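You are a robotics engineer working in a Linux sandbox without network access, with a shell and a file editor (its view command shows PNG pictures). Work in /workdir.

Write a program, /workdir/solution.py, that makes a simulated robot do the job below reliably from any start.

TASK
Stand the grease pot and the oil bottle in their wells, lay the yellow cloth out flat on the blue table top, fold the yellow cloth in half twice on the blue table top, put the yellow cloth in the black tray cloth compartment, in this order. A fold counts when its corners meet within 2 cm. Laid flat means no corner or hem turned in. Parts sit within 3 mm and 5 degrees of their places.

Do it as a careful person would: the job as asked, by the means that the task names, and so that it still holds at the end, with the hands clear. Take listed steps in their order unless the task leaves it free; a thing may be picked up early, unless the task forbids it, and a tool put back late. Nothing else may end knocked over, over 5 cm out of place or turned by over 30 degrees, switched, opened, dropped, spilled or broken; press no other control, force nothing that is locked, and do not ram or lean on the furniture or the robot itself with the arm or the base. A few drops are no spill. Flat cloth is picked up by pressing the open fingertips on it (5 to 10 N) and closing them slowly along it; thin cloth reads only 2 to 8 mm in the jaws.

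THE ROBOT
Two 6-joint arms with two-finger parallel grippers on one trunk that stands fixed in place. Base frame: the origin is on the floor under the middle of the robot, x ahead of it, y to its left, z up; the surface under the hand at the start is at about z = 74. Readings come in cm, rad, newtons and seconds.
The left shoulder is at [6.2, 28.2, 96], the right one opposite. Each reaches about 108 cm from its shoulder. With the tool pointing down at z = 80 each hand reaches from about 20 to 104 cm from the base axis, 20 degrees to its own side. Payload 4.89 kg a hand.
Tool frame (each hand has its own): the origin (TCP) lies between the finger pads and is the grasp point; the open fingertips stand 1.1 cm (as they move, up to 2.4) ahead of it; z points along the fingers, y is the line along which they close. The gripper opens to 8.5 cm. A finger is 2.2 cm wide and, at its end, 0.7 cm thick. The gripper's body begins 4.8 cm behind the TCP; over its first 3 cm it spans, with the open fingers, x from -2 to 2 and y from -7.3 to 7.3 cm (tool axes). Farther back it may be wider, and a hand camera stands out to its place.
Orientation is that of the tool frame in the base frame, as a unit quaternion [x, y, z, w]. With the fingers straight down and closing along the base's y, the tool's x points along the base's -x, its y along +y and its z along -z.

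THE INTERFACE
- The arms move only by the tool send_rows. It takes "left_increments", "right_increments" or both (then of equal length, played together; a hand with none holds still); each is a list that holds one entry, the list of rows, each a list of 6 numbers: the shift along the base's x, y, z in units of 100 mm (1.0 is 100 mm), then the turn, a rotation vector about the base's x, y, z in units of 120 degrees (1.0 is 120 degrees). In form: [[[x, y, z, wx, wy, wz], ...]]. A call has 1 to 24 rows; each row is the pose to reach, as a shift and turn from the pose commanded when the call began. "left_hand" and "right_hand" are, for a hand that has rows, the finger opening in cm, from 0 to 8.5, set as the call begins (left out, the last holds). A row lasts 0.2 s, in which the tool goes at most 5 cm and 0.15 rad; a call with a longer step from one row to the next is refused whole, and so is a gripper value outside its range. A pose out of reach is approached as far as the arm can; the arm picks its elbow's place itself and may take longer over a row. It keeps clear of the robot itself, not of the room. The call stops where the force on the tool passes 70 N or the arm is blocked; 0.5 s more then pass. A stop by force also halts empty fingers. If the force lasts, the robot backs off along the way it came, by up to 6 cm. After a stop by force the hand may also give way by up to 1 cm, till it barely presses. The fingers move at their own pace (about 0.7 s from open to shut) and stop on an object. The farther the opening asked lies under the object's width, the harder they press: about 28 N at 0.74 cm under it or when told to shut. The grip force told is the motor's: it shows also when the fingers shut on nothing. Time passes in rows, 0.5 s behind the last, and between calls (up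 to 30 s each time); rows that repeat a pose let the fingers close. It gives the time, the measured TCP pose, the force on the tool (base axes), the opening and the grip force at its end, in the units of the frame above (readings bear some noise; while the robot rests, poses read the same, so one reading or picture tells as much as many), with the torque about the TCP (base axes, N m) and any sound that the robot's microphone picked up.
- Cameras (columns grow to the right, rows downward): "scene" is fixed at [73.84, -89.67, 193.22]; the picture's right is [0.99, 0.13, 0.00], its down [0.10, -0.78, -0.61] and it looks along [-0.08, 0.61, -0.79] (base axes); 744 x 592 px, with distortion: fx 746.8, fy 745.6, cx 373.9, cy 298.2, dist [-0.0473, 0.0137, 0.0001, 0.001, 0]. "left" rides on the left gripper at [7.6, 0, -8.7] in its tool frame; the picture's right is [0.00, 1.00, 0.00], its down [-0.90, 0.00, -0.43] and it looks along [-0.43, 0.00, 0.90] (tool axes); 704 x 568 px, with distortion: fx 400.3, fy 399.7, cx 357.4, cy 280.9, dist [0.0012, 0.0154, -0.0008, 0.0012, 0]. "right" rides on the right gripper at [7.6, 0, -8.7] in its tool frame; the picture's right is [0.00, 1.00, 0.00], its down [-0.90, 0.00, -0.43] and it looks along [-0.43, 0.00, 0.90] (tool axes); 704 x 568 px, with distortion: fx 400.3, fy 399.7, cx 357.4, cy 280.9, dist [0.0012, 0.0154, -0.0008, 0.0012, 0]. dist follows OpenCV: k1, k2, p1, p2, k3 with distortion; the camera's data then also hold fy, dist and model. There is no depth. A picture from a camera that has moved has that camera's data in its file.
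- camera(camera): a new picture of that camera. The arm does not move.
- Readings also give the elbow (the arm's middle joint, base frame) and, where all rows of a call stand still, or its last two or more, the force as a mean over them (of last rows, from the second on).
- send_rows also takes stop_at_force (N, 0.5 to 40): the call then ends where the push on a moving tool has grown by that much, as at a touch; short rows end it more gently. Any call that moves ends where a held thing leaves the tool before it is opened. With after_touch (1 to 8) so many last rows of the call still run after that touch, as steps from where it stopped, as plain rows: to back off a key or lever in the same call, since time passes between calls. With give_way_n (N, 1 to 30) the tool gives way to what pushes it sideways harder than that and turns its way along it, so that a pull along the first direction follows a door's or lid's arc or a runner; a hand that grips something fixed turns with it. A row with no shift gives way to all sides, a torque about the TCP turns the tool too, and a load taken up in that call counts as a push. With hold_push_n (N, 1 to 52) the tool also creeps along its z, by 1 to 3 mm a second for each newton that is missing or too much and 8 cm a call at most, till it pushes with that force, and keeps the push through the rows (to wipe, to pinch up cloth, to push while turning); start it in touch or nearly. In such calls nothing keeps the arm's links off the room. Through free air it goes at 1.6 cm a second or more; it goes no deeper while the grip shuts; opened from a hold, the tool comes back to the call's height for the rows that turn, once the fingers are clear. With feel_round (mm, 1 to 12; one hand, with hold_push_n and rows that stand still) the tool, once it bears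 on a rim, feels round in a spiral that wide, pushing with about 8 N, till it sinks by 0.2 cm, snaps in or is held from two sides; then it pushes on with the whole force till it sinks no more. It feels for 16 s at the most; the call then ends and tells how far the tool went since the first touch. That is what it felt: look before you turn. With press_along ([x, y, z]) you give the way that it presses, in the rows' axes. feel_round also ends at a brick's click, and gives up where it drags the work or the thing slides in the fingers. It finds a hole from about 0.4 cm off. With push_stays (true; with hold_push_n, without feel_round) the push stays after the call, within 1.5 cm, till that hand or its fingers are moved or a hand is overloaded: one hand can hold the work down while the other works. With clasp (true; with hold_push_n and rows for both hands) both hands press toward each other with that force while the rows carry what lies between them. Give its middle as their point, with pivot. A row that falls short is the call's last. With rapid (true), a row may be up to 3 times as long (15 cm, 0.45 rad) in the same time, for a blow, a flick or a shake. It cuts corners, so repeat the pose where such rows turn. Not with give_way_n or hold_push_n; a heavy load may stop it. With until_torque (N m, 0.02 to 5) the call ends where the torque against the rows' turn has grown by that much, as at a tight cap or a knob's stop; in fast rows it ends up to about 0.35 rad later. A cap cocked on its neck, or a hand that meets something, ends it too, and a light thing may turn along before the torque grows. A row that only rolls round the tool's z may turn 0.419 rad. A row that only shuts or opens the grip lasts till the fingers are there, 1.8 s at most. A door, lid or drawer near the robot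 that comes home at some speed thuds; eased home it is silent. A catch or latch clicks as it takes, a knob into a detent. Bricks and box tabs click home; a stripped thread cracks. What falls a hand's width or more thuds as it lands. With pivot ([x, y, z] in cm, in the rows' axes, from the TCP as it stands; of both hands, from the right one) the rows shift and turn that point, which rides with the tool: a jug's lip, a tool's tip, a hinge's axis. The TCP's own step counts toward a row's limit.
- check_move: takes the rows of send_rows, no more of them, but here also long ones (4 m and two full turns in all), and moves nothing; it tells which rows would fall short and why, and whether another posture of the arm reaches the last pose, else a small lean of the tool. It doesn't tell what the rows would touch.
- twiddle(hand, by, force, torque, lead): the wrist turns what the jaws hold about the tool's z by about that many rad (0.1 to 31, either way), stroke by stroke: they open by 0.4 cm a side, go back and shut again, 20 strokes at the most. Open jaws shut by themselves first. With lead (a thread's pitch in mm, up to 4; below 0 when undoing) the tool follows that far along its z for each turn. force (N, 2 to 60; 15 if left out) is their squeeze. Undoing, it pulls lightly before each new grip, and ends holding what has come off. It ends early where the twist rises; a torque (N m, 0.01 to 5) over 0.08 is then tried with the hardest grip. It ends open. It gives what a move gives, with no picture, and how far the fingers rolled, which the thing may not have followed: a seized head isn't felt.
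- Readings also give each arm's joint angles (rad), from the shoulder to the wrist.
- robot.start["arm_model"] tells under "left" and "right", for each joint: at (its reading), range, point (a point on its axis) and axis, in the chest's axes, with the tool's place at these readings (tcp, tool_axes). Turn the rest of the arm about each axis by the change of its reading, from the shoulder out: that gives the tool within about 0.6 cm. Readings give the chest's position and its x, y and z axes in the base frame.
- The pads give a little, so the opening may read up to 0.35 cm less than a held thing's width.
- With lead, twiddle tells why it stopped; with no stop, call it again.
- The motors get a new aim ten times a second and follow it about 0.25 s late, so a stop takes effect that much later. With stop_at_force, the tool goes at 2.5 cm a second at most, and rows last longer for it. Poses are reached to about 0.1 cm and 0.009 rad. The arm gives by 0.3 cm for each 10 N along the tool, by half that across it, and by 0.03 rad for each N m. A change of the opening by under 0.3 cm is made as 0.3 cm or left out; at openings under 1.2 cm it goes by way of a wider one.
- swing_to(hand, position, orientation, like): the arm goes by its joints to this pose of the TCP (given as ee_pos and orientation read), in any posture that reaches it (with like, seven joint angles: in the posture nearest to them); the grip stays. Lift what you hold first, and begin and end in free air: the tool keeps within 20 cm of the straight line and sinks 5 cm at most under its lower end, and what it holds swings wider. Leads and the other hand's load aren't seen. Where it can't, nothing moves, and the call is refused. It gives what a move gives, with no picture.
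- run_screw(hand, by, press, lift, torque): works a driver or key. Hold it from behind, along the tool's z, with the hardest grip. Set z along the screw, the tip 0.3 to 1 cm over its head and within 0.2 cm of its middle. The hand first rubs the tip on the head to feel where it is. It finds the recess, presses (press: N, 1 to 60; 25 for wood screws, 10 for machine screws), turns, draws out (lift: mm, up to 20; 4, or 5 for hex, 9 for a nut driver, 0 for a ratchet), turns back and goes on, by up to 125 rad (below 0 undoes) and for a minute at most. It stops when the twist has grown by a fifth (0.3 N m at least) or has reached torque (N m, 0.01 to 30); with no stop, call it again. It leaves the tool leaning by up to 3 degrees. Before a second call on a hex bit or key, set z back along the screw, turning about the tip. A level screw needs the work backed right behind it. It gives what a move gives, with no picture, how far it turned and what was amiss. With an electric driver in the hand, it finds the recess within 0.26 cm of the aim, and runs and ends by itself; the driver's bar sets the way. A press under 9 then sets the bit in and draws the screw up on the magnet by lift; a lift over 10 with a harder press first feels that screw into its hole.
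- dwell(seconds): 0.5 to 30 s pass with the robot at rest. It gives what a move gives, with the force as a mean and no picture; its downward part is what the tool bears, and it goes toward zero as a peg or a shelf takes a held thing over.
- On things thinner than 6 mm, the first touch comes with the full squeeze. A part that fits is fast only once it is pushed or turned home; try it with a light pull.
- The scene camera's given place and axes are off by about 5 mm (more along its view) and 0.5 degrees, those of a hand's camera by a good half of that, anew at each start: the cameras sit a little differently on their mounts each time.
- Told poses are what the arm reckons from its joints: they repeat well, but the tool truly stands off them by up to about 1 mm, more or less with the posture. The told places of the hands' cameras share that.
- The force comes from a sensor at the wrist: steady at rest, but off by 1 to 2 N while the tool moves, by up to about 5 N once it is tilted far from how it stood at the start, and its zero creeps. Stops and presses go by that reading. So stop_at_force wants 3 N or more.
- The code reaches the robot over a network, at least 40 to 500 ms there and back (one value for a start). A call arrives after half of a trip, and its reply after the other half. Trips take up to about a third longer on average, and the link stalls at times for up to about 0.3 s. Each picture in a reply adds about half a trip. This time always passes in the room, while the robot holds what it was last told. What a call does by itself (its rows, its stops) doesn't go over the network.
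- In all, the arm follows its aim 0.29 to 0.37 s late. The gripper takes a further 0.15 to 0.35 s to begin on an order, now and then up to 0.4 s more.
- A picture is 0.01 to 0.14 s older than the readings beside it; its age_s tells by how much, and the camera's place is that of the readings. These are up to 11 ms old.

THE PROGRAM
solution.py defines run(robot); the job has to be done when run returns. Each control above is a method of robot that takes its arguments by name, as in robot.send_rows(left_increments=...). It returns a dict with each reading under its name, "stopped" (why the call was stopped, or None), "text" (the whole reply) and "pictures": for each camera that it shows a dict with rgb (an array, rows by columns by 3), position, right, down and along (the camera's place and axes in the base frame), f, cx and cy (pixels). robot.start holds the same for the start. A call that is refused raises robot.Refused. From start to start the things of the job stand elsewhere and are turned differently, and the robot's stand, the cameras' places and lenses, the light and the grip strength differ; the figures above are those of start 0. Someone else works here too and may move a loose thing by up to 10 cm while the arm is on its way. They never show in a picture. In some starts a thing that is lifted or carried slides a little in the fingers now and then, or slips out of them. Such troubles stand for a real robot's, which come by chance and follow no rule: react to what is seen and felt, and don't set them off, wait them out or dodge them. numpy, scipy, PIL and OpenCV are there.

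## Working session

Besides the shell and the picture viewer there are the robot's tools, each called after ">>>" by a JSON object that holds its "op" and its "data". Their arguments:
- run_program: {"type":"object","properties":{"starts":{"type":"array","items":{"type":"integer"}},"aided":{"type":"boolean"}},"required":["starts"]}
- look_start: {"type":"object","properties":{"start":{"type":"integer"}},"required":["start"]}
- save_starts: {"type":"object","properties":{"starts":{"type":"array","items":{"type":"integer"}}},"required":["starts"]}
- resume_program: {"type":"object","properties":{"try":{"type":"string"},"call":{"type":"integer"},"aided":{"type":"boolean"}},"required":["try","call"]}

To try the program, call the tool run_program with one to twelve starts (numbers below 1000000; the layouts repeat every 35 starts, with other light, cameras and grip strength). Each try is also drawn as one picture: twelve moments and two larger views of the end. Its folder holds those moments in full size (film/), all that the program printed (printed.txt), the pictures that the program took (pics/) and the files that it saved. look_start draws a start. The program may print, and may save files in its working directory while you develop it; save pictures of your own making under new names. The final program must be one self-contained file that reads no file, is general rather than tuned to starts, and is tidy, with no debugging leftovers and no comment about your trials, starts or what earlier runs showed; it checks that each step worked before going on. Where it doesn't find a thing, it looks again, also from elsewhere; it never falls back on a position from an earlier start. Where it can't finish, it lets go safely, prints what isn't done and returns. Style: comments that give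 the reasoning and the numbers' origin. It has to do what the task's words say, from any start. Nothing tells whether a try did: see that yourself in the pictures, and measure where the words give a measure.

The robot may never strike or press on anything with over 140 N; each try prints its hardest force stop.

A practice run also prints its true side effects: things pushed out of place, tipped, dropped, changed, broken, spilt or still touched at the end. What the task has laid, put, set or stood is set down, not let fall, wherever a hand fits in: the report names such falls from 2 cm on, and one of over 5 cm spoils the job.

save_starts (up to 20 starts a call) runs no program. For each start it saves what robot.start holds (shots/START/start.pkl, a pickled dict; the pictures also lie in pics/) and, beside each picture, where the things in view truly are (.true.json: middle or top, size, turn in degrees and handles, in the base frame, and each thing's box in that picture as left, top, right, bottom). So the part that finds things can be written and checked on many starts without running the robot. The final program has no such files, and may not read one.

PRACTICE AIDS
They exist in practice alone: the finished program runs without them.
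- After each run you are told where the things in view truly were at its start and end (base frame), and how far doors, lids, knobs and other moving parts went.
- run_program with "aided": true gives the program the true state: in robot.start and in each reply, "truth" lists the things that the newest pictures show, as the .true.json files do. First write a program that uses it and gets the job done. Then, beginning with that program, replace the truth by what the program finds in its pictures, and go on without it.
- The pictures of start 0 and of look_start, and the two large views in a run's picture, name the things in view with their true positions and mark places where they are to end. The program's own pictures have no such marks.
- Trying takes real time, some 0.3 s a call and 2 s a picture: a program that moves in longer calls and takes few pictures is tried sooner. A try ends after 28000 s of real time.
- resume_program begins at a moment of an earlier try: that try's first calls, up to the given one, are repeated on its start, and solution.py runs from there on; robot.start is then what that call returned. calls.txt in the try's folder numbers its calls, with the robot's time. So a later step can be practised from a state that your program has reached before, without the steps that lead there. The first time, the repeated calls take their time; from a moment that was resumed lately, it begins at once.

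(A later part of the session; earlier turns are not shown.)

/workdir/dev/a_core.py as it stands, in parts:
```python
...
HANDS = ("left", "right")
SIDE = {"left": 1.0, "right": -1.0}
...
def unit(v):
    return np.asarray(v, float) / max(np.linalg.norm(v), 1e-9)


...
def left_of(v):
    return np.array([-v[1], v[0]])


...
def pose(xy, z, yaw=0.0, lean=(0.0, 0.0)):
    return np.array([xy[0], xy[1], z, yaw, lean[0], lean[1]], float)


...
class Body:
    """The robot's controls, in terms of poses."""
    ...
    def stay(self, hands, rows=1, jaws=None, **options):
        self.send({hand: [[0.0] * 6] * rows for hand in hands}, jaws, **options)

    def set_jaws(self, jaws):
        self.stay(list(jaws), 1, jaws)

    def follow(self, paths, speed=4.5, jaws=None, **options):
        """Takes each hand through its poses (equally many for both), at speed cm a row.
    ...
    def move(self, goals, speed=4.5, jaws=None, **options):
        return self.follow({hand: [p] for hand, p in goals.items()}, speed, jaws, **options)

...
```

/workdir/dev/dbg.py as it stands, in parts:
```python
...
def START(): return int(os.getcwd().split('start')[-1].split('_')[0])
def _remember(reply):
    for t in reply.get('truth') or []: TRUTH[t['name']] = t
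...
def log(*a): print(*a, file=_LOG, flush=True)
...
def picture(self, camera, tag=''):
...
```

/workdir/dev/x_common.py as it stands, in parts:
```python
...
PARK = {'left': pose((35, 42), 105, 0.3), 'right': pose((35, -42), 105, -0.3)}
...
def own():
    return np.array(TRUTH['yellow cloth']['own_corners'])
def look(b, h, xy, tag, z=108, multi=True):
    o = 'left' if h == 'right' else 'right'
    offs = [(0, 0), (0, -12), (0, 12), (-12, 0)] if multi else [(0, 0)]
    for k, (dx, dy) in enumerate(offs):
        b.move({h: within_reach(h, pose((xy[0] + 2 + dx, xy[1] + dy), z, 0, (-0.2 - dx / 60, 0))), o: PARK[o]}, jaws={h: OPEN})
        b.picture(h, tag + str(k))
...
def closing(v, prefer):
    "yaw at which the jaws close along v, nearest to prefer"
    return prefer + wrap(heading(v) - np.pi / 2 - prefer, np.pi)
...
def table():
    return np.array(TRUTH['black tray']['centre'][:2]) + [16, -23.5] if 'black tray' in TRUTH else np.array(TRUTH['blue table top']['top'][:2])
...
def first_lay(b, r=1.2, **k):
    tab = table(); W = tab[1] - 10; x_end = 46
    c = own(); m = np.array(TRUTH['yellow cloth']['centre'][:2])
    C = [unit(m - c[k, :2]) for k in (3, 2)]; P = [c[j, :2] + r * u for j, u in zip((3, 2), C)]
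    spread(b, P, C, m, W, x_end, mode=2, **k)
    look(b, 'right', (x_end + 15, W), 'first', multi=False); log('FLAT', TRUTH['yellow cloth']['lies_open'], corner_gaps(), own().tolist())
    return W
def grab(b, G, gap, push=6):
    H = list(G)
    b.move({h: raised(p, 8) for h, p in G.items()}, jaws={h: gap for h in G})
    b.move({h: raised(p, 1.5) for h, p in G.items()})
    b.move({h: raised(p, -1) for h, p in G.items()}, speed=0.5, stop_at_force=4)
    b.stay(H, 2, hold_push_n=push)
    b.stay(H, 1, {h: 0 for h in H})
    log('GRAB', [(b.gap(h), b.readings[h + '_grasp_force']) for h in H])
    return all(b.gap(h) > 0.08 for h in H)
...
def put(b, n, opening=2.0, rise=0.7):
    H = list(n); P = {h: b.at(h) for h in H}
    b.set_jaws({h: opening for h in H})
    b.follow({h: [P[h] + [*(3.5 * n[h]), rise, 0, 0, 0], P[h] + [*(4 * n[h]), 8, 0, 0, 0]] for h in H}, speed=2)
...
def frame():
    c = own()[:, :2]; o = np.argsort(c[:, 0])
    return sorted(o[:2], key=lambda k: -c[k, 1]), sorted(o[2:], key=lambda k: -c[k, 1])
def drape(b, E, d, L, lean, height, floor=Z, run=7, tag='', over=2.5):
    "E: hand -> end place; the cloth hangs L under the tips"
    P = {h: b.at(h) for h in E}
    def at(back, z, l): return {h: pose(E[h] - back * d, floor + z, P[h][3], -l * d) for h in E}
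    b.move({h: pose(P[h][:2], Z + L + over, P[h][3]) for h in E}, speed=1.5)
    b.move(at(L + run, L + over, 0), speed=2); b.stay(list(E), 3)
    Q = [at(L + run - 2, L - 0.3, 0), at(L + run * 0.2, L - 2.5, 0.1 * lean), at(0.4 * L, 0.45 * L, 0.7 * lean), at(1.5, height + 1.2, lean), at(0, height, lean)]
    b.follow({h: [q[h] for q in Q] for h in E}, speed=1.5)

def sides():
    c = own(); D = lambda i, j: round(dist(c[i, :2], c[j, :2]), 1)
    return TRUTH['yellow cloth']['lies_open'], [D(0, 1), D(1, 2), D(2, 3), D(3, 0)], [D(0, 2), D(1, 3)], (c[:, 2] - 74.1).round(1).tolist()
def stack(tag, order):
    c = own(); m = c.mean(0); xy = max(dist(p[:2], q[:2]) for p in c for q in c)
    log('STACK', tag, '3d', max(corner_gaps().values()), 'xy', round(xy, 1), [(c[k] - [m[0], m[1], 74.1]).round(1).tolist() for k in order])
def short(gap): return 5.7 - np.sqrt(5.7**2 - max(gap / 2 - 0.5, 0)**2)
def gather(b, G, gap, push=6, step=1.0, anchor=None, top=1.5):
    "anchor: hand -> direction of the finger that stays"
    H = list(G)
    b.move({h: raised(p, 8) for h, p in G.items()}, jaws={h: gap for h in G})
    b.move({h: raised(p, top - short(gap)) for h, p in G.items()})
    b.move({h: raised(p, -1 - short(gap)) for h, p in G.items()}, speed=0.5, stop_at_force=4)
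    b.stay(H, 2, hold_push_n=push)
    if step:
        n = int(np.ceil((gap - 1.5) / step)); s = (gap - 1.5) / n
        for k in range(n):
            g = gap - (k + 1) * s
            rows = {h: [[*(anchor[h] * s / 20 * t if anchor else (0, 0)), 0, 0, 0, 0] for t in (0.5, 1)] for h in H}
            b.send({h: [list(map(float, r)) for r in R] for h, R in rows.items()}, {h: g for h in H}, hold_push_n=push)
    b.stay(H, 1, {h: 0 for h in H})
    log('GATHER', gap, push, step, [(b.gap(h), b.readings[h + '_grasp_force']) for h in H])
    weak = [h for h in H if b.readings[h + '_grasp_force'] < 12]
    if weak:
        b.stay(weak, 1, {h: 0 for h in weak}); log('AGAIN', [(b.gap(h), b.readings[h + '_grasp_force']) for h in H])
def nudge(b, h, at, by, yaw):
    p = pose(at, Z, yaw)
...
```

View /workdir/tmp/m.jpg

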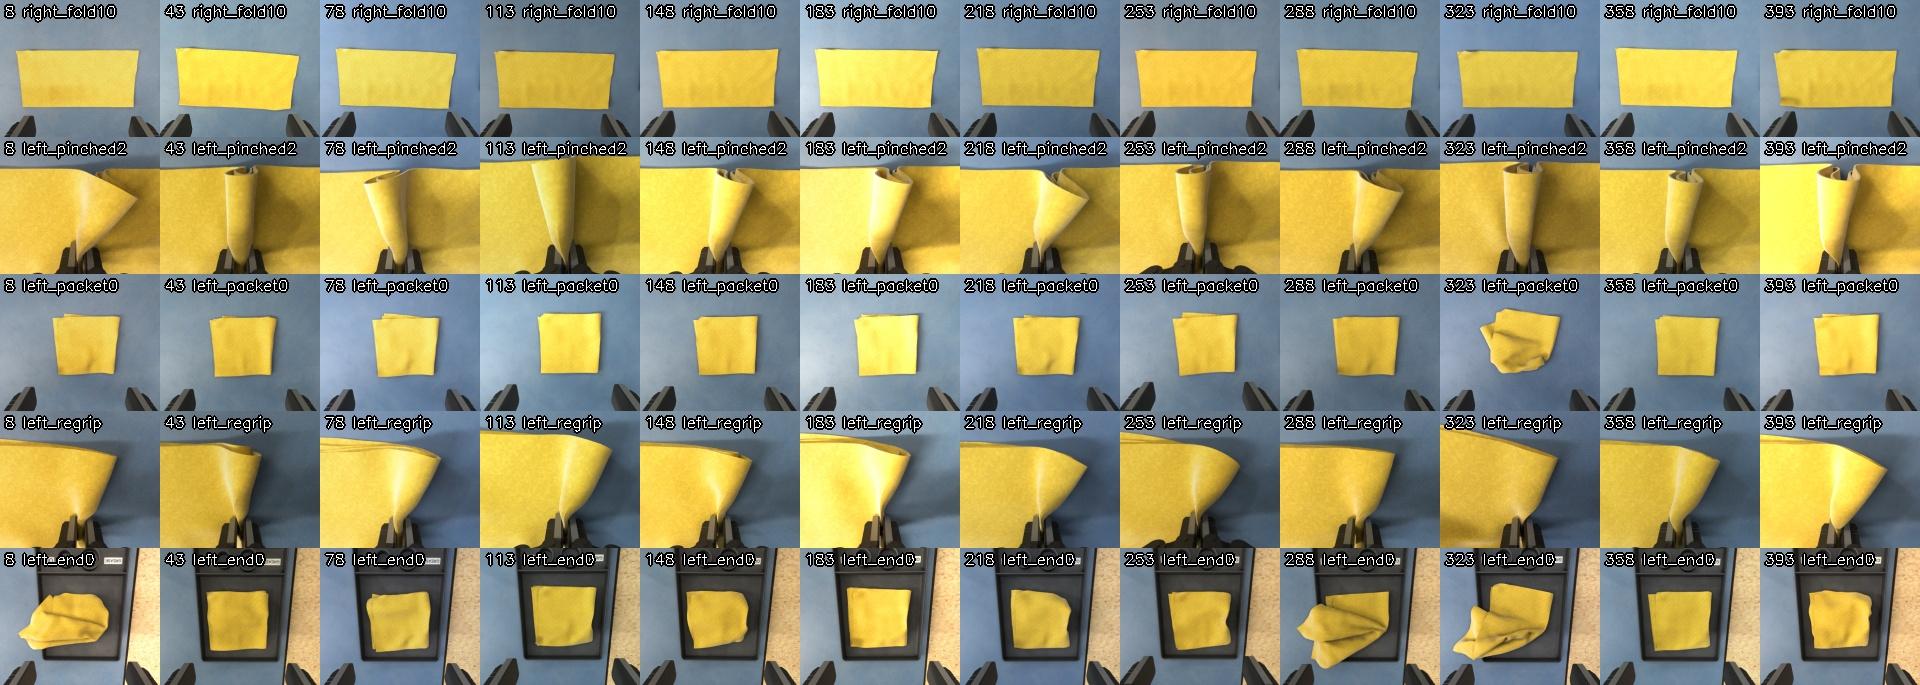

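```bash
cd /workdir; python3 - <<'E'
s=open('dev/x_common.py').read()
s=s.replace("def gather(b, G, gap, push=6, step=1.0, anchor=None, top=1.5):","def gather(b, G, gap, push=6, step=1.0, anchor=None, top=1.5, shut=True, last=1.5):")
s=s.replace("n = int(np.ceil((gap - 1.5) / step)); s = (gap - 1.5) / n","n = int(np.ceil((gap - last) / step)); s = (gap - last) / n")
s=s.replace("""    b.stay(H, 1, {h: 0 for h in H})
    log('GATHER'""","""    if not shut: return
    b.stay(H, 1, {h: 0 for h in H})
    log('GATHER'""")
s=s.replace("""    weak = [h for h in H if b.readings[h + '_grasp_force'] < 12]
    if weak:
        b.stay(weak, 1, {h: 0 for h in weak}); log('AGAIN', [(b.gap(h), b.readings[h + '_grasp_force']) for h in H])
""","")
s=s.replace("b.move(at(L + run, L + over, 0), speed=2); b.stay(list(E), 3)","b.move(at(L + run, L + over, 0), speed=2); b.stay(list(E), 3)\n    if tag: b.picture(list(E)[0], 'hang' + tag); stack('hang' + tag, ORDER)")
s+="ORDER = [0, 1, 2, 3]\n"
open('dev/x_common.py','w').write(s)
E
cat > dev/e11.py <<'E'
def main(robot):
    b = Body(robot); _remember(robot.start); v = (START() // 35) % 12
    W = first_lay(b, r=1.2, lean=0, height=0.6, press=True); log('LAID', sides())
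    if TRUTH['yellow cloth']['lies_open'] < 0.9: return
    gap, side = 3.5, 4.5
    N, F = frame(); c = own()[:, :2]; ORDER[:] = (N[0], F[0], F[1], N[1])
    M = [(c[a] + c[f]) / 2 for a, f in zip(N, F)]; e = unit(M[0] - M[1]); n = -left_of(e)
    skew, twist = [(0, 0), (0.015, 0), (0, 0.2), (0, -0.2)][v % 4]
    G = {h: pose(m - SIDE[h] * side * e - SIDE[h] * 11 * skew * n, Z, closing(n, -SIDE[h] * 1.57) + twist) for h, m in zip(HANDS, M)}
    gather(b, G, gap, 6, 0)
    drape(b, {h: G[h][:2] + 7 * n for h in HANDS}, n, 15.7 - gap / 2, 0.7, 1.5)
    put(b, {h: n for h in HANDS}, 1.4)
    look(b, 'right', (58, W), 'fold1', z=98, multi=False)
    c = own(); log('FOLD1', skew, twist, [(c[a] - c[f]).round(1).tolist() for a, f in zip(N, F)])
    c = own()[:, :2]; A = (c[N[0]] + c[F[0]]) / 2; B = (c[N[1]] + c[F[1]]) / 2
    d = unit(A - B); f = -left_of(d)
    gap, push, step = 8, 7, 1.3; off = 7.5
    b.move({'right': PARK['right']})
    G = {'left': pose((A + B) / 2 + off * f - 0.5 * d, Z, closing(d, 0))}
    gather(b, G, gap, push, step); b.picture('left', 'pinched2')
    log('PULLED IN', [round((own()[k, :2] - c[k]) @ d, 1) for k in ORDER], 'hand', round((b.at('left')[:2] - G['left'][:2]) @ d, 2))
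    E = G['left'][:2] + 5 * d; depth = gap / 2
    drape(b, {'left': E}, d, 15.7 - depth, 0.6, 1.6, tag='2'); b.picture('left', 'held2'); stack('held2', ORDER)
    put(b, {'left': d}, 1.8)
    look(b, 'left', E - 6 * d, 'packet', z=98, multi=False); stack('fold2', ORDER)
    edge = E + (depth - 0.3) * d; depth = 4.5; out = 1.2; lean = [0, 0.9, 0.9][v // 4]; last = [1.5, 1.6, 2.4][v // 4]
    gather(b, {'left': pose(edge + (out - depth) / 2 * d, Z, G['left'][3])}, depth + out, 6, 0.8, {'left': -d}, top=2.5, shut=False, last=last)
    b.picture('left', 'plowed'); stack('plowed', ORDER)
    if lean:
        p = b.at('left'); r = last / 2 + 0.7
        b.follow({'left': [pose(p[:2] + d * (last / 2) * (1 - np.cos(a)), Z + 0.25 + r * np.sin(a), p[3], -a * d) for a in np.linspace(0, lean, 7)]}, speed=1)
        b.picture('left', 'leaned'); stack('leaned', ORDER)
    b.set_jaws({'left': 0}); b.picture('left', 'regrip'); log('REGRIP', lean, last, b.gap('left'), b.readings['left_grasp_force']); stack('regrip', ORDER)
    comp = table() + [-12.8, 23.5]; L = 15.7 - 3.5
    drape(b, {'left': comp + (L - 7.8) * d}, d, L, 0.6, 1.8, floor=Z + 0.4, run=4, over=5, tag='3'); b.picture('left', 'held3'); stack('held3', ORDER)
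    put(b, {'left': d * 0.9}, 2.0, 1.6)
    look(b, 'left', comp, 'end', z=98, multi=False); stack('end', ORDER)
E
cat dev/a_core.py dev/dbg.py dev/x_common.py dev/e11.py > solution.py; for s in 8 183 393; do python3 tools/mock.py $s 2>&1 | tail -3; done
```

```text
mock ok
mock ok
mock ok
```

>>> {"op": "run_program", "data": {"starts": [8,43,78,113,148,183,218,253,288,323,358,393], "aided": true}}

```text
start 8: the program ran to its end; ended at 142 s after 80 calls; force stops 0; side effects: none; picture: runs/015_start8/film.png
truly, at the start (base frame, cm): grease pot middle [80.8, 28.7, 76.7], turned -154.0 degrees; oil bottle middle [78.1, 16.1, 78.2], turned 113.0 degrees; yellow cloth middle [65.0, -6.3, 76.1], its own corners [[70.3, -15.7, 75.8], [66.1, -4.8, 74.1], [67.4, 5.9, 74.5], [52.6, -9.9, 74.1]], 25% lying open; blue table top top [64.8, -1.3, 74.0], turned 90.0 degrees; black tray cloth compartment top [52.0, 22.2, 74.4], turned 90.0 degrees; brown carton right bottom flap middle [38.3, 75.0, 74.5], turned to -0.0 degrees (shut 90.0, open 0.0); brown carton back bottom flap middle [37.9, 78.0, 75.1], turned to 0.0 degrees (shut 90.0, open 0.0); red tape gun middle [50.2, 54.4, 76.9], turned 10.0 degrees; brown carton back wall middle [46.8, 78.0, 75.1], turned to 178.0 degrees (shut 90.0, open 0.0); brown carton back top flap middle [55.7, 78.0, 75.1], turned to 0.0 degrees (shut 90.0, open 0.0); order label middle [69.3, 72.0, 81.5], turned -90.0 degrees; brown carton front bottom flap middle [37.9, 94.0, 74.2], turned to 0.0 degrees (shut 90.0, open 0.0); brown carton left bottom flap middle [38.3, 97.0, 74.8], turned to 0.0 degrees (shut 90.0, open 0.0); copper choke middle [66.5, -48.5, 75.8], turned -90.0 degrees; copper choke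 middle [59.5, -48.5, 75.8], turned -90.0 degrees; thumb nut middle [74.0, -48.5, 76.3], turned -90.0 degrees
truly, at the end (base frame, cm): grease pot middle [80.8, 28.7, 76.7], turned -154.0 degrees; oil bottle middle [78.1, 16.1, 78.2], turned 113.0 degrees; yellow cloth middle [52.8, 16.5, 75.9], its own corners [[48.8, 4.2, 74.2], [62.5, 5.8, 74.1], [47.4, 12.0, 75.0], [43.9, 14.2, 74.5]], 33% lying open; blue table top top [64.8, -1.3, 74.0], turned 90.0 degrees; black tray cloth compartment top [52.1, 22.2, 74.4], turned 90.0 degrees; black tray middle [48.8, 22.2, 75.5], turned -90.0 degrees; copper choke middle [59.5, -48.5, 75.8], turned -90.0 degrees; red tape gun middle [50.2, 54.4, 76.9], turned 10.0 degrees; brush clip middle [59.5, -54.7, 75.5], turned -90.0 degrees; motor bearing middle [59.5, -61.0, 75.3], turned -90.0 degrees
truly, parts that move: brown carton right bottom flap turns from 90 (shut) to 0 (open) degrees: -0 at the start, -0 to -0 on the way, -0 at the end; brown carton back bottom flap turns from 90 (shut) to 0 (open) degrees: 0 at the start, 0 to 0 on the way, 0 at the end; brown carton back wall turns from 90 (shut) to 0 (open) degrees: 178 at the start, 178 to 178 on the way, 178 at the end; brown carton back top flap turns from 90 (shut) to 0 (open) degrees: 0 at the start, 0 to 0 on the way, 0 at the end; brown carton front bottom flap turns from 90 (shut) to 0 (open) degrees: 0 at the start, 0 to 0 on the way, 0 at the end; brown carton left bottom flap turns from 90 (shut) to 0 (open) degrees: 0 at the start, 0 to 0 on the way, 0 at the end

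start 43: the program ran to its end; ended at 144 s after 80 calls; force stops 0; side effects: none; picture: runs/015_start43/film.png
truly, at the start (base frame, cm): grease pot middle [80.8, 28.7, 76.7], turned -154.0 degrees; oil bottle middle [78.1, 16.1, 78.2], turned 113.0 degrees; yellow cloth middle [65.0, -6.3, 76.1], its own corners [[70.3, -15.7, 75.8], [66.1, -4.8, 74.1], [67.4, 5.9, 74.5], [52.6, -9.9, 74.1]], 25% lying open; blue table top top [64.8, -1.3, 74.0], turned 90.0 degrees; black tray cloth compartment top [52.0, 22.2, 74.4], turned 90.0 degrees; black tray middle [48.8, 22.2, 75.5], turned -90.0 degrees; red tape gun middle [50.2, 54.4, 76.9], turned 10.0 degrees
truly, at the end (base frame, cm): grease pot middle [80.8, 28.7, 76.7], turned -154.0 degrees; oil bottle middle [78.1, 16.1, 78.2], turned 113.0 degrees; yellow cloth middle [53.5, 16.9, 75.8], its own corners [[60.2, 3.8, 74.1], [57.2, 10.9, 74.1], [45.1, 14.2, 74.9], [45.3, 15.7, 74.5]], 31% lying open; blue table top top [64.8, -1.3, 74.0], turned 90.0 degrees; black tray cloth compartment top [52.0, 22.2, 74.4], turned 90.0 degrees; black tray middle [48.8, 22.2, 75.5], turned -90.0 degrees; copper choke middle [59.5, -48.5, 75.8], turned -90.0 degrees; red tape gun middle [50.2, 54.4, 76.9], turned 10.0 degrees; brush clip middle [59.5, -54.7, 75.5], turned -90.0 degrees; motor bearing middle [59.5, -61.0, 75.3], turned -90.0 degrees

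start 78: the program ran to its end; ended at 136 s after 80 calls; force stops 0; side effects: none; picture: runs/015_start78/film.png
truly, at the start (base frame, cm): grease pot middle [80.8, 28.7, 76.7], turned -154.0 degrees; oil bottle middle [78.1, 16.1, 78.2], turned 113.0 degrees; yellow cloth middle [65.0, -6.2, 76.1], its own corners [[70.4, -15.7, 75.8], [66.1, -4.8, 74.1], [67.4, 5.9, 74.5], [52.6, -9.9, 74.1]], 25% lying open; blue table top top [64.8, -1.3, 74.0], turned 90.0 degrees; black tray cloth compartment top [52.0, 22.2, 74.4], turned 90.0 degrees; black tray middle [48.8, 22.2, 75.5], turned -90.0 degrees; red tape gun middle [50.2, 54.4, 76.9], turned 10.0 degrees
truly, at the end (base frame, cm): grease pot middle [80.8, 28.7, 76.7], turned -154.0 degrees; oil bottle middle [78.1, 16.1, 78.2], turned 113.0 degrees; yellow cloth middle [52.6, 21.4, 75.7], its own corners [[48.4, 11.9, 74.8], [49.4, 12.5, 74.8], [47.1, 13.0, 74.6], [48.1, 13.7, 74.9]], 23% lying open; blue table top top [64.8, -1.3, 74.0], turned 90.0 degrees; black tray cloth compartment top [52.0, 22.2, 74.4], turned 90.0 degrees; black tray middle [48.8, 22.2, 75.5], turned -90.0 degrees; copper choke middle [59.5, -48.5, 75.8], turned -90.0 degrees; red tape gun middle [50.2, 54.4, 76.9], turned 10.0 degrees; brush clip middle [59.5, -54.7, 75.5], turned -90.0 degrees; motor bearing middle [59.5, -61.0, 75.3], turned -90.0 degrees

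start 113: the program ran to its end; ended at 159 s after 80 calls; force stops 0; side effects: none; picture: runs/015_start113/film.png
truly, at the start (base frame, cm): grease pot middle [80.8, 28.7, 76.7], turned -154.0 degrees; oil bottle middle [78.1, 16.1, 78.2], turned 113.0 degrees; yellow cloth middle [65.0, -6.3, 76.1], its own corners [[70.3, -15.7, 75.8], [66.1, -4.8, 74.1], [67.4, 5.9, 74.5], [52.6, -9.9, 74.1]], 25% lying open; blue table top top [64.8, -1.3, 74.0], turned 90.0 degrees; black tray cloth compartment top [52.0, 22.2, 74.4], turned 90.0 degrees; red tape gun middle [50.2, 54.4, 76.9], turned 10.0 degrees; black tray middle [48.8, 22.2, 75.5], turned -90.0 degrees; order label middle [69.3, 72.0, 81.5], turned -90.0 degrees; copper choke middle [59.5, -48.5, 75.8], turned -90.0 degrees
truly, at the end (base frame, cm): grease pot middle [80.8, 28.7, 76.7], turned -154.0 degrees; oil bottle middle [78.1, 16.1, 78.2], turned 113.0 degrees; yellow cloth middle [52.2, 20.4, 74.9], its own corners [[45.3, 12.6, 74.8], [46.8, 11.8, 77.1], [45.3, 12.0, 74.9], [44.8, 15.3, 74.7]], 27% lying open; blue table top top [64.8, -1.3, 74.0], turned 90.0 degrees; black tray cloth compartment top [52.0, 22.2, 74.4], turned 90.0 degrees; black tray middle [48.8, 22.2, 75.5], turned -90.0 degrees; red tape gun middle [50.2, 54.4, 76.9], turned 10.0 degrees; copper choke middle [59.5, -48.5, 75.8], turned -90.0 degrees; brush clip middle [59.5, -54.7, 75.5], turned -90.0 degrees; motor bearing middle [59.5, -61.0, 75.3], turned -90.0 degrees

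start 148: the program ran to its end; ended at 143 s after 82 calls; force stops 0; side effects: none; picture: runs/015_start148/film.png
truly, at the start (base frame, cm): grease pot middle [80.8, 28.7, 76.7], turned -154.0 degrees; oil bottle middle [78.1, 16.1, 78.2], turned 113.0 degrees; yellow cloth middle [65.0, -6.3, 76.1], its own corners [[70.3, -15.7, 75.8], [66.1, -4.8, 74.1], [67.4, 5.9, 74.5], [52.6, -9.9, 74.1]], 25% lying open; blue table top top [64.8, -1.3, 74.0], turned 90.0 degrees; black tray cloth compartment top [52.0, 22.2, 74.4], turned 90.0 degrees; black tray middle [48.8, 22.2, 75.5], turned -90.0 degrees; red tape gun middle [50.2, 54.4, 76.9], turned 10.0 degrees
truly, at the end (base frame, cm): grease pot middle [80.8, 28.7, 76.7], turned -154.0 degrees; oil bottle middle [78.1, 16.1, 78.2], turned 113.0 degrees; yellow cloth middle [52.8, 16.4, 75.8], its own corners [[51.7, 2.5, 74.1], [61.7, 4.6, 74.1], [43.7, 14.3, 74.9], [43.1, 16.3, 74.5]], 34% lying open; blue table top top [64.8, -1.3, 74.0], turned 90.0 degrees; black tray cloth compartment top [52.0, 22.2, 74.4], turned 90.0 degrees; black tray middle [48.8, 22.2, 75.5], turned -90.0 degrees; copper choke middle [59.5, -48.5, 75.8], turned -90.0 degrees; red tape gun middle [50.2, 54.4, 76.9], turned 10.0 degrees; brush clip middle [59.5, -54.7, 75.5], turned -90.0 degrees; motor bearing middle [59.5, -61.0, 75.3], turned -90.0 degrees

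start 183: the program ran to its end; ended at 158 s after 82 calls; force stops 0; side effects: none; picture: runs/015_start183/film.png
truly, at the start (base frame, cm): grease pot middle [80.8, 28.7, 76.7], turned -154.0 degrees; oil bottle middle [78.1, 16.1, 78.2], turned 113.0 degrees; yellow cloth middle [65.0, -6.3, 76.1], its own corners [[70.3, -15.7, 75.8], [66.1, -4.8, 74.1], [67.4, 5.9, 74.5], [52.6, -9.9, 74.1]], 25% lying open; blue table top top [64.8, -1.3, 74.0], turned 90.0 degrees; black tray cloth compartment top [52.0, 22.2, 74.4], turned 90.0 degrees; black tray middle [48.8, 22.2, 75.5], turned -90.0 degrees; red tape gun middle [50.2, 54.4, 76.9], turned 10.0 degrees; copper choke middle [59.5, -48.5, 75.8], turned -90.0 degrees
truly, at the end (base frame, cm): grease pot middle [80.8, 28.7, 76.7], turned -154.0 degrees; oil bottle middle [78.1, 16.1, 78.2], turned 113.0 degrees; yellow cloth middle [52.1, 20.4, 74.9], its own corners [[44.8, 12.0, 74.9], [44.8, 12.4, 74.8], [44.4, 12.7, 74.7], [45.1, 14.7, 75.0]], 25% lying open; blue table top top [64.8, -1.3, 74.0], turned 90.0 degrees; black tray cloth compartment top [52.0, 22.2, 74.4], turned 90.0 degrees; black tray middle [48.8, 22.2, 75.5], turned -90.0 degrees; red tape gun middle [50.2, 54.4, 76.9], turned 10.0 degrees; copper choke middle [59.5, -48.5, 75.8], turned -90.0 degrees; brush clip middle [59.5, -54.7, 75.5], turned -90.0 degrees; motor bearing middle [59.5, -61.0, 75.3], turned -90.0 degrees

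start 218: the program ran to its end; ended at 148 s after 82 calls; force stops 0; side effects: none; picture: runs/015_start218/film.png
truly, at the start (base frame, cm): grease pot middle [80.8, 28.7, 76.7], turned -154.0 degrees; oil bottle middle [78.1, 16.1, 78.2], turned 113.0 degrees; yellow cloth middle [65.0, -6.3, 76.1], its own corners [[70.3, -15.7, 75.8], [66.1, -4.8, 74.1], [67.4, 5.9, 74.5], [52.6, -9.9, 74.1]], 25% lying open; blue table top top [64.8, -1.3, 74.0], turned 90.0 degrees; black tray cloth compartment top [52.0, 22.2, 74.4], turned 90.0 degrees; red tape gun middle [50.2, 54.4, 76.9], turned 10.0 degrees; copper choke middle [66.5, -48.5, 75.8], turned -90.0 degrees; copper choke middle [59.5, -48.5, 75.8], turned -90.0 degrees; thumb nut middle [74.0, -48.5, 76.3], turned -90.0 degrees; order label middle [69.3, 72.0, 81.5], turned -90.0 degrees; black tray middle [48.8, 22.2, 75.5], turned -90.0 degrees; motor brush middle [66.5, -54.7, 75.7], turned -90.0 degrees; thumb nut middle [74.0, -54.5, 76.3], turned -90.0 degrees; brush clip middle [59.5, -54.7, 75.5], turned -90.0 degrees; label feeder middle [71.9, 72.0, 77.7], turned -90.0 degrees
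truly, at the end (base frame, cm): grease pot middle [80.8, 28.7, 76.7], turned -154.0 degrees; oil bottle middle [78.1, 16.1, 78.2], turned 113.0 degrees; yellow cloth middle [53.1, 15.9, 75.8], its own corners [[47.3, 4.7, 74.2], [64.3, 3.6, 74.2], [44.4, 11.4, 77.6], [43.6, 15.6, 74.5]], 37% lying open; blue table top top [64.8, -1.3, 74.0], turned 90.0 degrees; black tray cloth compartment top [52.0, 22.2, 74.4], turned 90.0 degrees; black tray middle [48.8, 22.2, 75.5], turned -90.0 degrees; copper choke middle [59.5, -48.5, 75.8], turned -90.0 degrees; red tape gun middle [50.2, 54.4, 76.9], turned 10.0 degrees; brush clip middle [59.5, -54.7, 75.5], turned -90.0 degrees; motor bearing middle [59.5, -61.0, 75.3], turned -90.0 degrees

start 253: the program ran to its end; ended at 167 s after 82 calls; force stops 0; side effects: none; picture: runs/015_start253/film.png
truly, at the start (base frame, cm): grease pot middle [80.8, 28.7, 76.7], turned -154.0 degrees; oil bottle middle [78.1, 16.1, 78.2], turned 113.0 degrees; yellow cloth middle [65.0, -6.3, 76.1], its own corners [[70.3, -15.7, 75.8], [66.1, -4.8, 74.1], [67.4, 5.9, 74.5], [52.6, -9.9, 74.1]], 25% lying open; blue table top top [64.8, -1.3, 74.0], turned 90.0 degrees; black tray cloth compartment top [52.0, 22.2, 74.4], turned 90.0 degrees; red tape gun middle [50.2, 54.4, 76.9], turned 10.0 degrees; black tray middle [48.8, 22.2, 75.5], turned -90.0 degrees; order label middle [69.3, 72.0, 81.5], turned -90.0 degrees; label feeder middle [71.9, 72.0, 77.7], turned -90.0 degrees; copper choke middle [59.5, -48.5, 75.8], turned -90.0 degrees
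truly, at the end (base frame, cm): grease pot middle [80.8, 28.7, 76.7], turned -154.0 degrees; oil bottle middle [78.1, 16.1, 78.2], turned 113.0 degrees; yellow cloth middle [52.3, 21.2, 75.1], its own corners [[45.6, 13.7, 75.0], [47.2, 13.0, 75.7], [44.9, 13.1, 74.5], [44.6, 16.7, 74.5]], 26% lying open; blue table top top [64.8, -1.3, 74.0], turned 90.0 degrees; black tray cloth compartment top [52.1, 22.2, 74.4], turned 90.0 degrees; black tray middle [48.8, 22.2, 75.5], turned -90.0 degrees; copper choke middle [59.5, -48.5, 75.8], turned -90.0 degrees; red tape gun middle [50.2, 54.4, 76.9], turned 10.0 degrees; brush clip middle [59.5, -54.7, 75.5], turned -90.0 degrees; motor bearing middle [59.5, -61.0, 75.3], turned -90.0 degrees

start 288: the program ran to its end; ended at 149 s after 81 calls; force stops 0; side effects: none; picture: runs/015_start288/film.png
truly, at the start (base frame, cm): grease pot middle [80.8, 28.7, 76.7], turned -154.0 degrees; oil bottle middle [78.1, 16.1, 78.2], turned 113.0 degrees; yellow cloth middle [65.0, -6.2, 76.1], its own corners [[70.4, -15.7, 75.8], [66.1, -4.8, 74.1], [67.4, 5.9, 74.5], [52.6, -9.9, 74.1]], 25% lying open; blue table top top [64.8, -1.3, 74.0], turned 90.0 degrees; black tray cloth compartment top [52.0, 22.2, 74.4], turned 90.0 degrees; black tray middle [48.8, 22.2, 75.5], turned -90.0 degrees; red tape gun middle [50.2, 54.4, 76.9], turned 10.0 degrees
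truly, at the end (base frame, cm): grease pot middle [80.8, 28.7, 76.7], turned -154.0 degrees; oil bottle middle [78.1, 16.1, 78.2], turned 113.0 degrees; yellow cloth middle [53.7, 16.1, 75.7], its own corners [[59.2, 3.2, 75.0], [58.9, 5.0, 74.1], [44.5, 12.2, 75.5], [43.9, 14.8, 74.5]], 33% lying open; blue table top top [64.8, -1.3, 74.0], turned 90.0 degrees; black tray cloth compartment top [52.0, 22.2, 74.4], turned 90.0 degrees; black tray middle [48.8, 22.2, 75.5], turned -90.0 degrees; red tape gun middle [50.2, 54.4, 76.9], turned 10.0 degrees; copper choke middle [59.5, -48.5, 75.8], turned -90.0 degrees; brush clip middle [59.5, -54.7, 75.5], turned -90.0 degrees; motor bearing middle [59.5, -61.0, 75.3], turned -90.0 degrees

start 323: the program ran to its end; ended at 169 s after 81 calls; force stops 0; side effects: none; picture: runs/015_start323/film.png
truly, at the start (base frame, cm): grease pot middle [80.8, 28.7, 76.7], turned -154.0 degrees; oil bottle middle [78.1, 16.1, 78.2], turned 113.0 degrees; yellow cloth middle [65.0, -6.2, 76.1], its own corners [[70.4, -15.7, 75.8], [66.1, -4.8, 74.1], [67.4, 5.9, 74.5], [52.6, -9.9, 74.1]], 25% lying open; blue table top top [64.8, -1.3, 74.0], turned 90.0 degrees; black tray cloth compartment top [52.0, 22.2, 74.4], turned 90.0 degrees; black tray middle [48.8, 22.2, 75.5], turned -90.0 degrees; red tape gun middle [50.2, 54.4, 76.9], turned 10.0 degrees; copper choke middle [66.5, -48.5, 75.8], turned -90.0 degrees; copper choke middle [59.5, -48.5, 75.8], turned -90.0 degrees; thumb nut middle [74.0, -48.5, 76.3], turned -90.0 degrees
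truly, at the end (base frame, cm): grease pot middle [80.8, 28.7, 76.7], turned -154.0 degrees; oil bottle middle [78.1, 16.1, 78.2], turned 113.0 degrees; yellow cloth middle [53.2, 15.9, 76.0], its own corners [[57.9, 1.8, 74.1], [55.0, 8.8, 74.1], [45.3, 12.4, 74.6], [43.1, 16.2, 74.5]], 33% lying open; blue table top top [64.8, -1.3, 74.0], turned 90.0 degrees; black tray cloth compartment top [52.0, 22.2, 74.4], turned 90.0 degrees; black tray middle [48.8, 22.2, 75.5], turned -90.0 degrees; copper choke middle [59.5, -48.5, 75.8], turned -90.0 degrees; red tape gun middle [50.2, 54.4, 76.9], turned 10.0 degrees; brush clip middle [59.5, -54.7, 75.5], turned -90.0 degrees; motor bearing middle [59.5, -61.0, 75.3], turned -90.0 degrees

start 358: the program ran to its end; ended at 164 s after 82 calls; force stops 0; side effects: none; picture: runs/015_start358/film.png
truly, at the start (base frame, cm): grease pot middle [80.8, 28.7, 76.7], turned -154.0 degrees; oil bottle middle [78.1, 16.1, 78.2], turned 113.0 degrees; yellow cloth middle [65.0, -6.2, 76.1], its own corners [[70.4, -15.7, 75.8], [66.1, -4.8, 74.1], [67.4, 5.9, 74.5], [52.6, -9.9, 74.1]], 25% lying open; blue table top top [64.8, -1.3, 74.0], turned 90.0 degrees; black tray cloth compartment top [52.0, 22.2, 74.4], turned 90.0 degrees; black tray middle [48.8, 22.2, 75.5], turned -90.0 degrees; red tape gun middle [50.2, 54.4, 76.9], turned 10.0 degrees
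truly, at the end (base frame, cm): grease pot middle [80.8, 28.7, 76.7], turned -154.0 degrees; oil bottle middle [78.1, 16.1, 78.2], turned 113.0 degrees; yellow cloth middle [53.2, 15.9, 75.9], its own corners [[59.5, 2.8, 74.1], [53.9, 10.2, 74.1], [43.3, 12.3, 75.2], [43.7, 14.8, 74.7]], 33% lying open; blue table top top [64.8, -1.3, 74.0], turned 90.0 degrees; black tray cloth compartment top [52.0, 22.2, 74.4], turned 90.0 degrees; black tray middle [48.8, 22.2, 75.5], turned -90.0 degrees; copper choke middle [59.5, -48.5, 75.8], turned -90.0 degrees; red tape gun middle [50.2, 54.4, 76.9], turned 10.0 degrees; brush clip middle [59.5, -54.7, 75.5], turned -90.0 degrees; motor bearing middle [59.5, -61.0, 75.3], turned -90.0 degrees

start 393: the program ran to its end; ended at 155 s after 81 calls; force stops 0; side effects: none; picture: runs/015_start393/film.png
truly, at the start (base frame, cm): grease pot middle [80.8, 28.7, 76.7], turned -154.0 degrees; oil bottle middle [78.1, 16.1, 78.2], turned 113.0 degrees; yellow cloth middle [65.0, -6.3, 76.1], its own corners [[70.3, -15.7, 75.8], [66.1, -4.8, 74.1], [67.4, 5.9, 74.5], [52.6, -9.9, 74.1]], 25% lying open; blue table top top [64.8, -1.3, 74.0], turned 90.0 degrees; black tray cloth compartment top [52.0, 22.2, 74.4], turned 90.0 degrees; red tape gun middle [50.2, 54.4, 76.9], turned 10.0 degrees; black tray middle [48.8, 22.2, 75.5], turned -90.0 degrees; order label middle [69.3, 72.0, 81.5], turned -90.0 degrees; copper choke middle [59.5, -48.5, 75.8], turned -90.0 degrees
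truly, at the end (base frame, cm): grease pot middle [80.8, 28.7, 76.7], turned -154.0 degrees; oil bottle middle [78.1, 16.1, 78.2], turned 113.0 degrees; yellow cloth middle [52.4, 20.5, 75.3], its own corners [[45.3, 12.3, 74.6], [46.1, 12.7, 74.5], [45.6, 15.0, 74.5], [47.4, 12.8, 74.8]], 24% lying open; blue table top top [64.8, -1.3, 74.0], turned 90.0 degrees; black tray cloth compartment top [52.0, 22.2, 74.4], turned 90.0 degrees; black tray middle [48.8, 22.2, 75.5], turned -90.0 degrees; red tape gun middle [50.2, 54.4, 76.9], turned 10.0 degrees; copper choke middle [59.5, -48.5, 75.8], turned -90.0 degrees; brush clip middle [59.5, -54.7, 75.5], turned -90.0 degrees; motor bearing middle [59.5, -61.0, 75.3], turned -90.0 degrees
```

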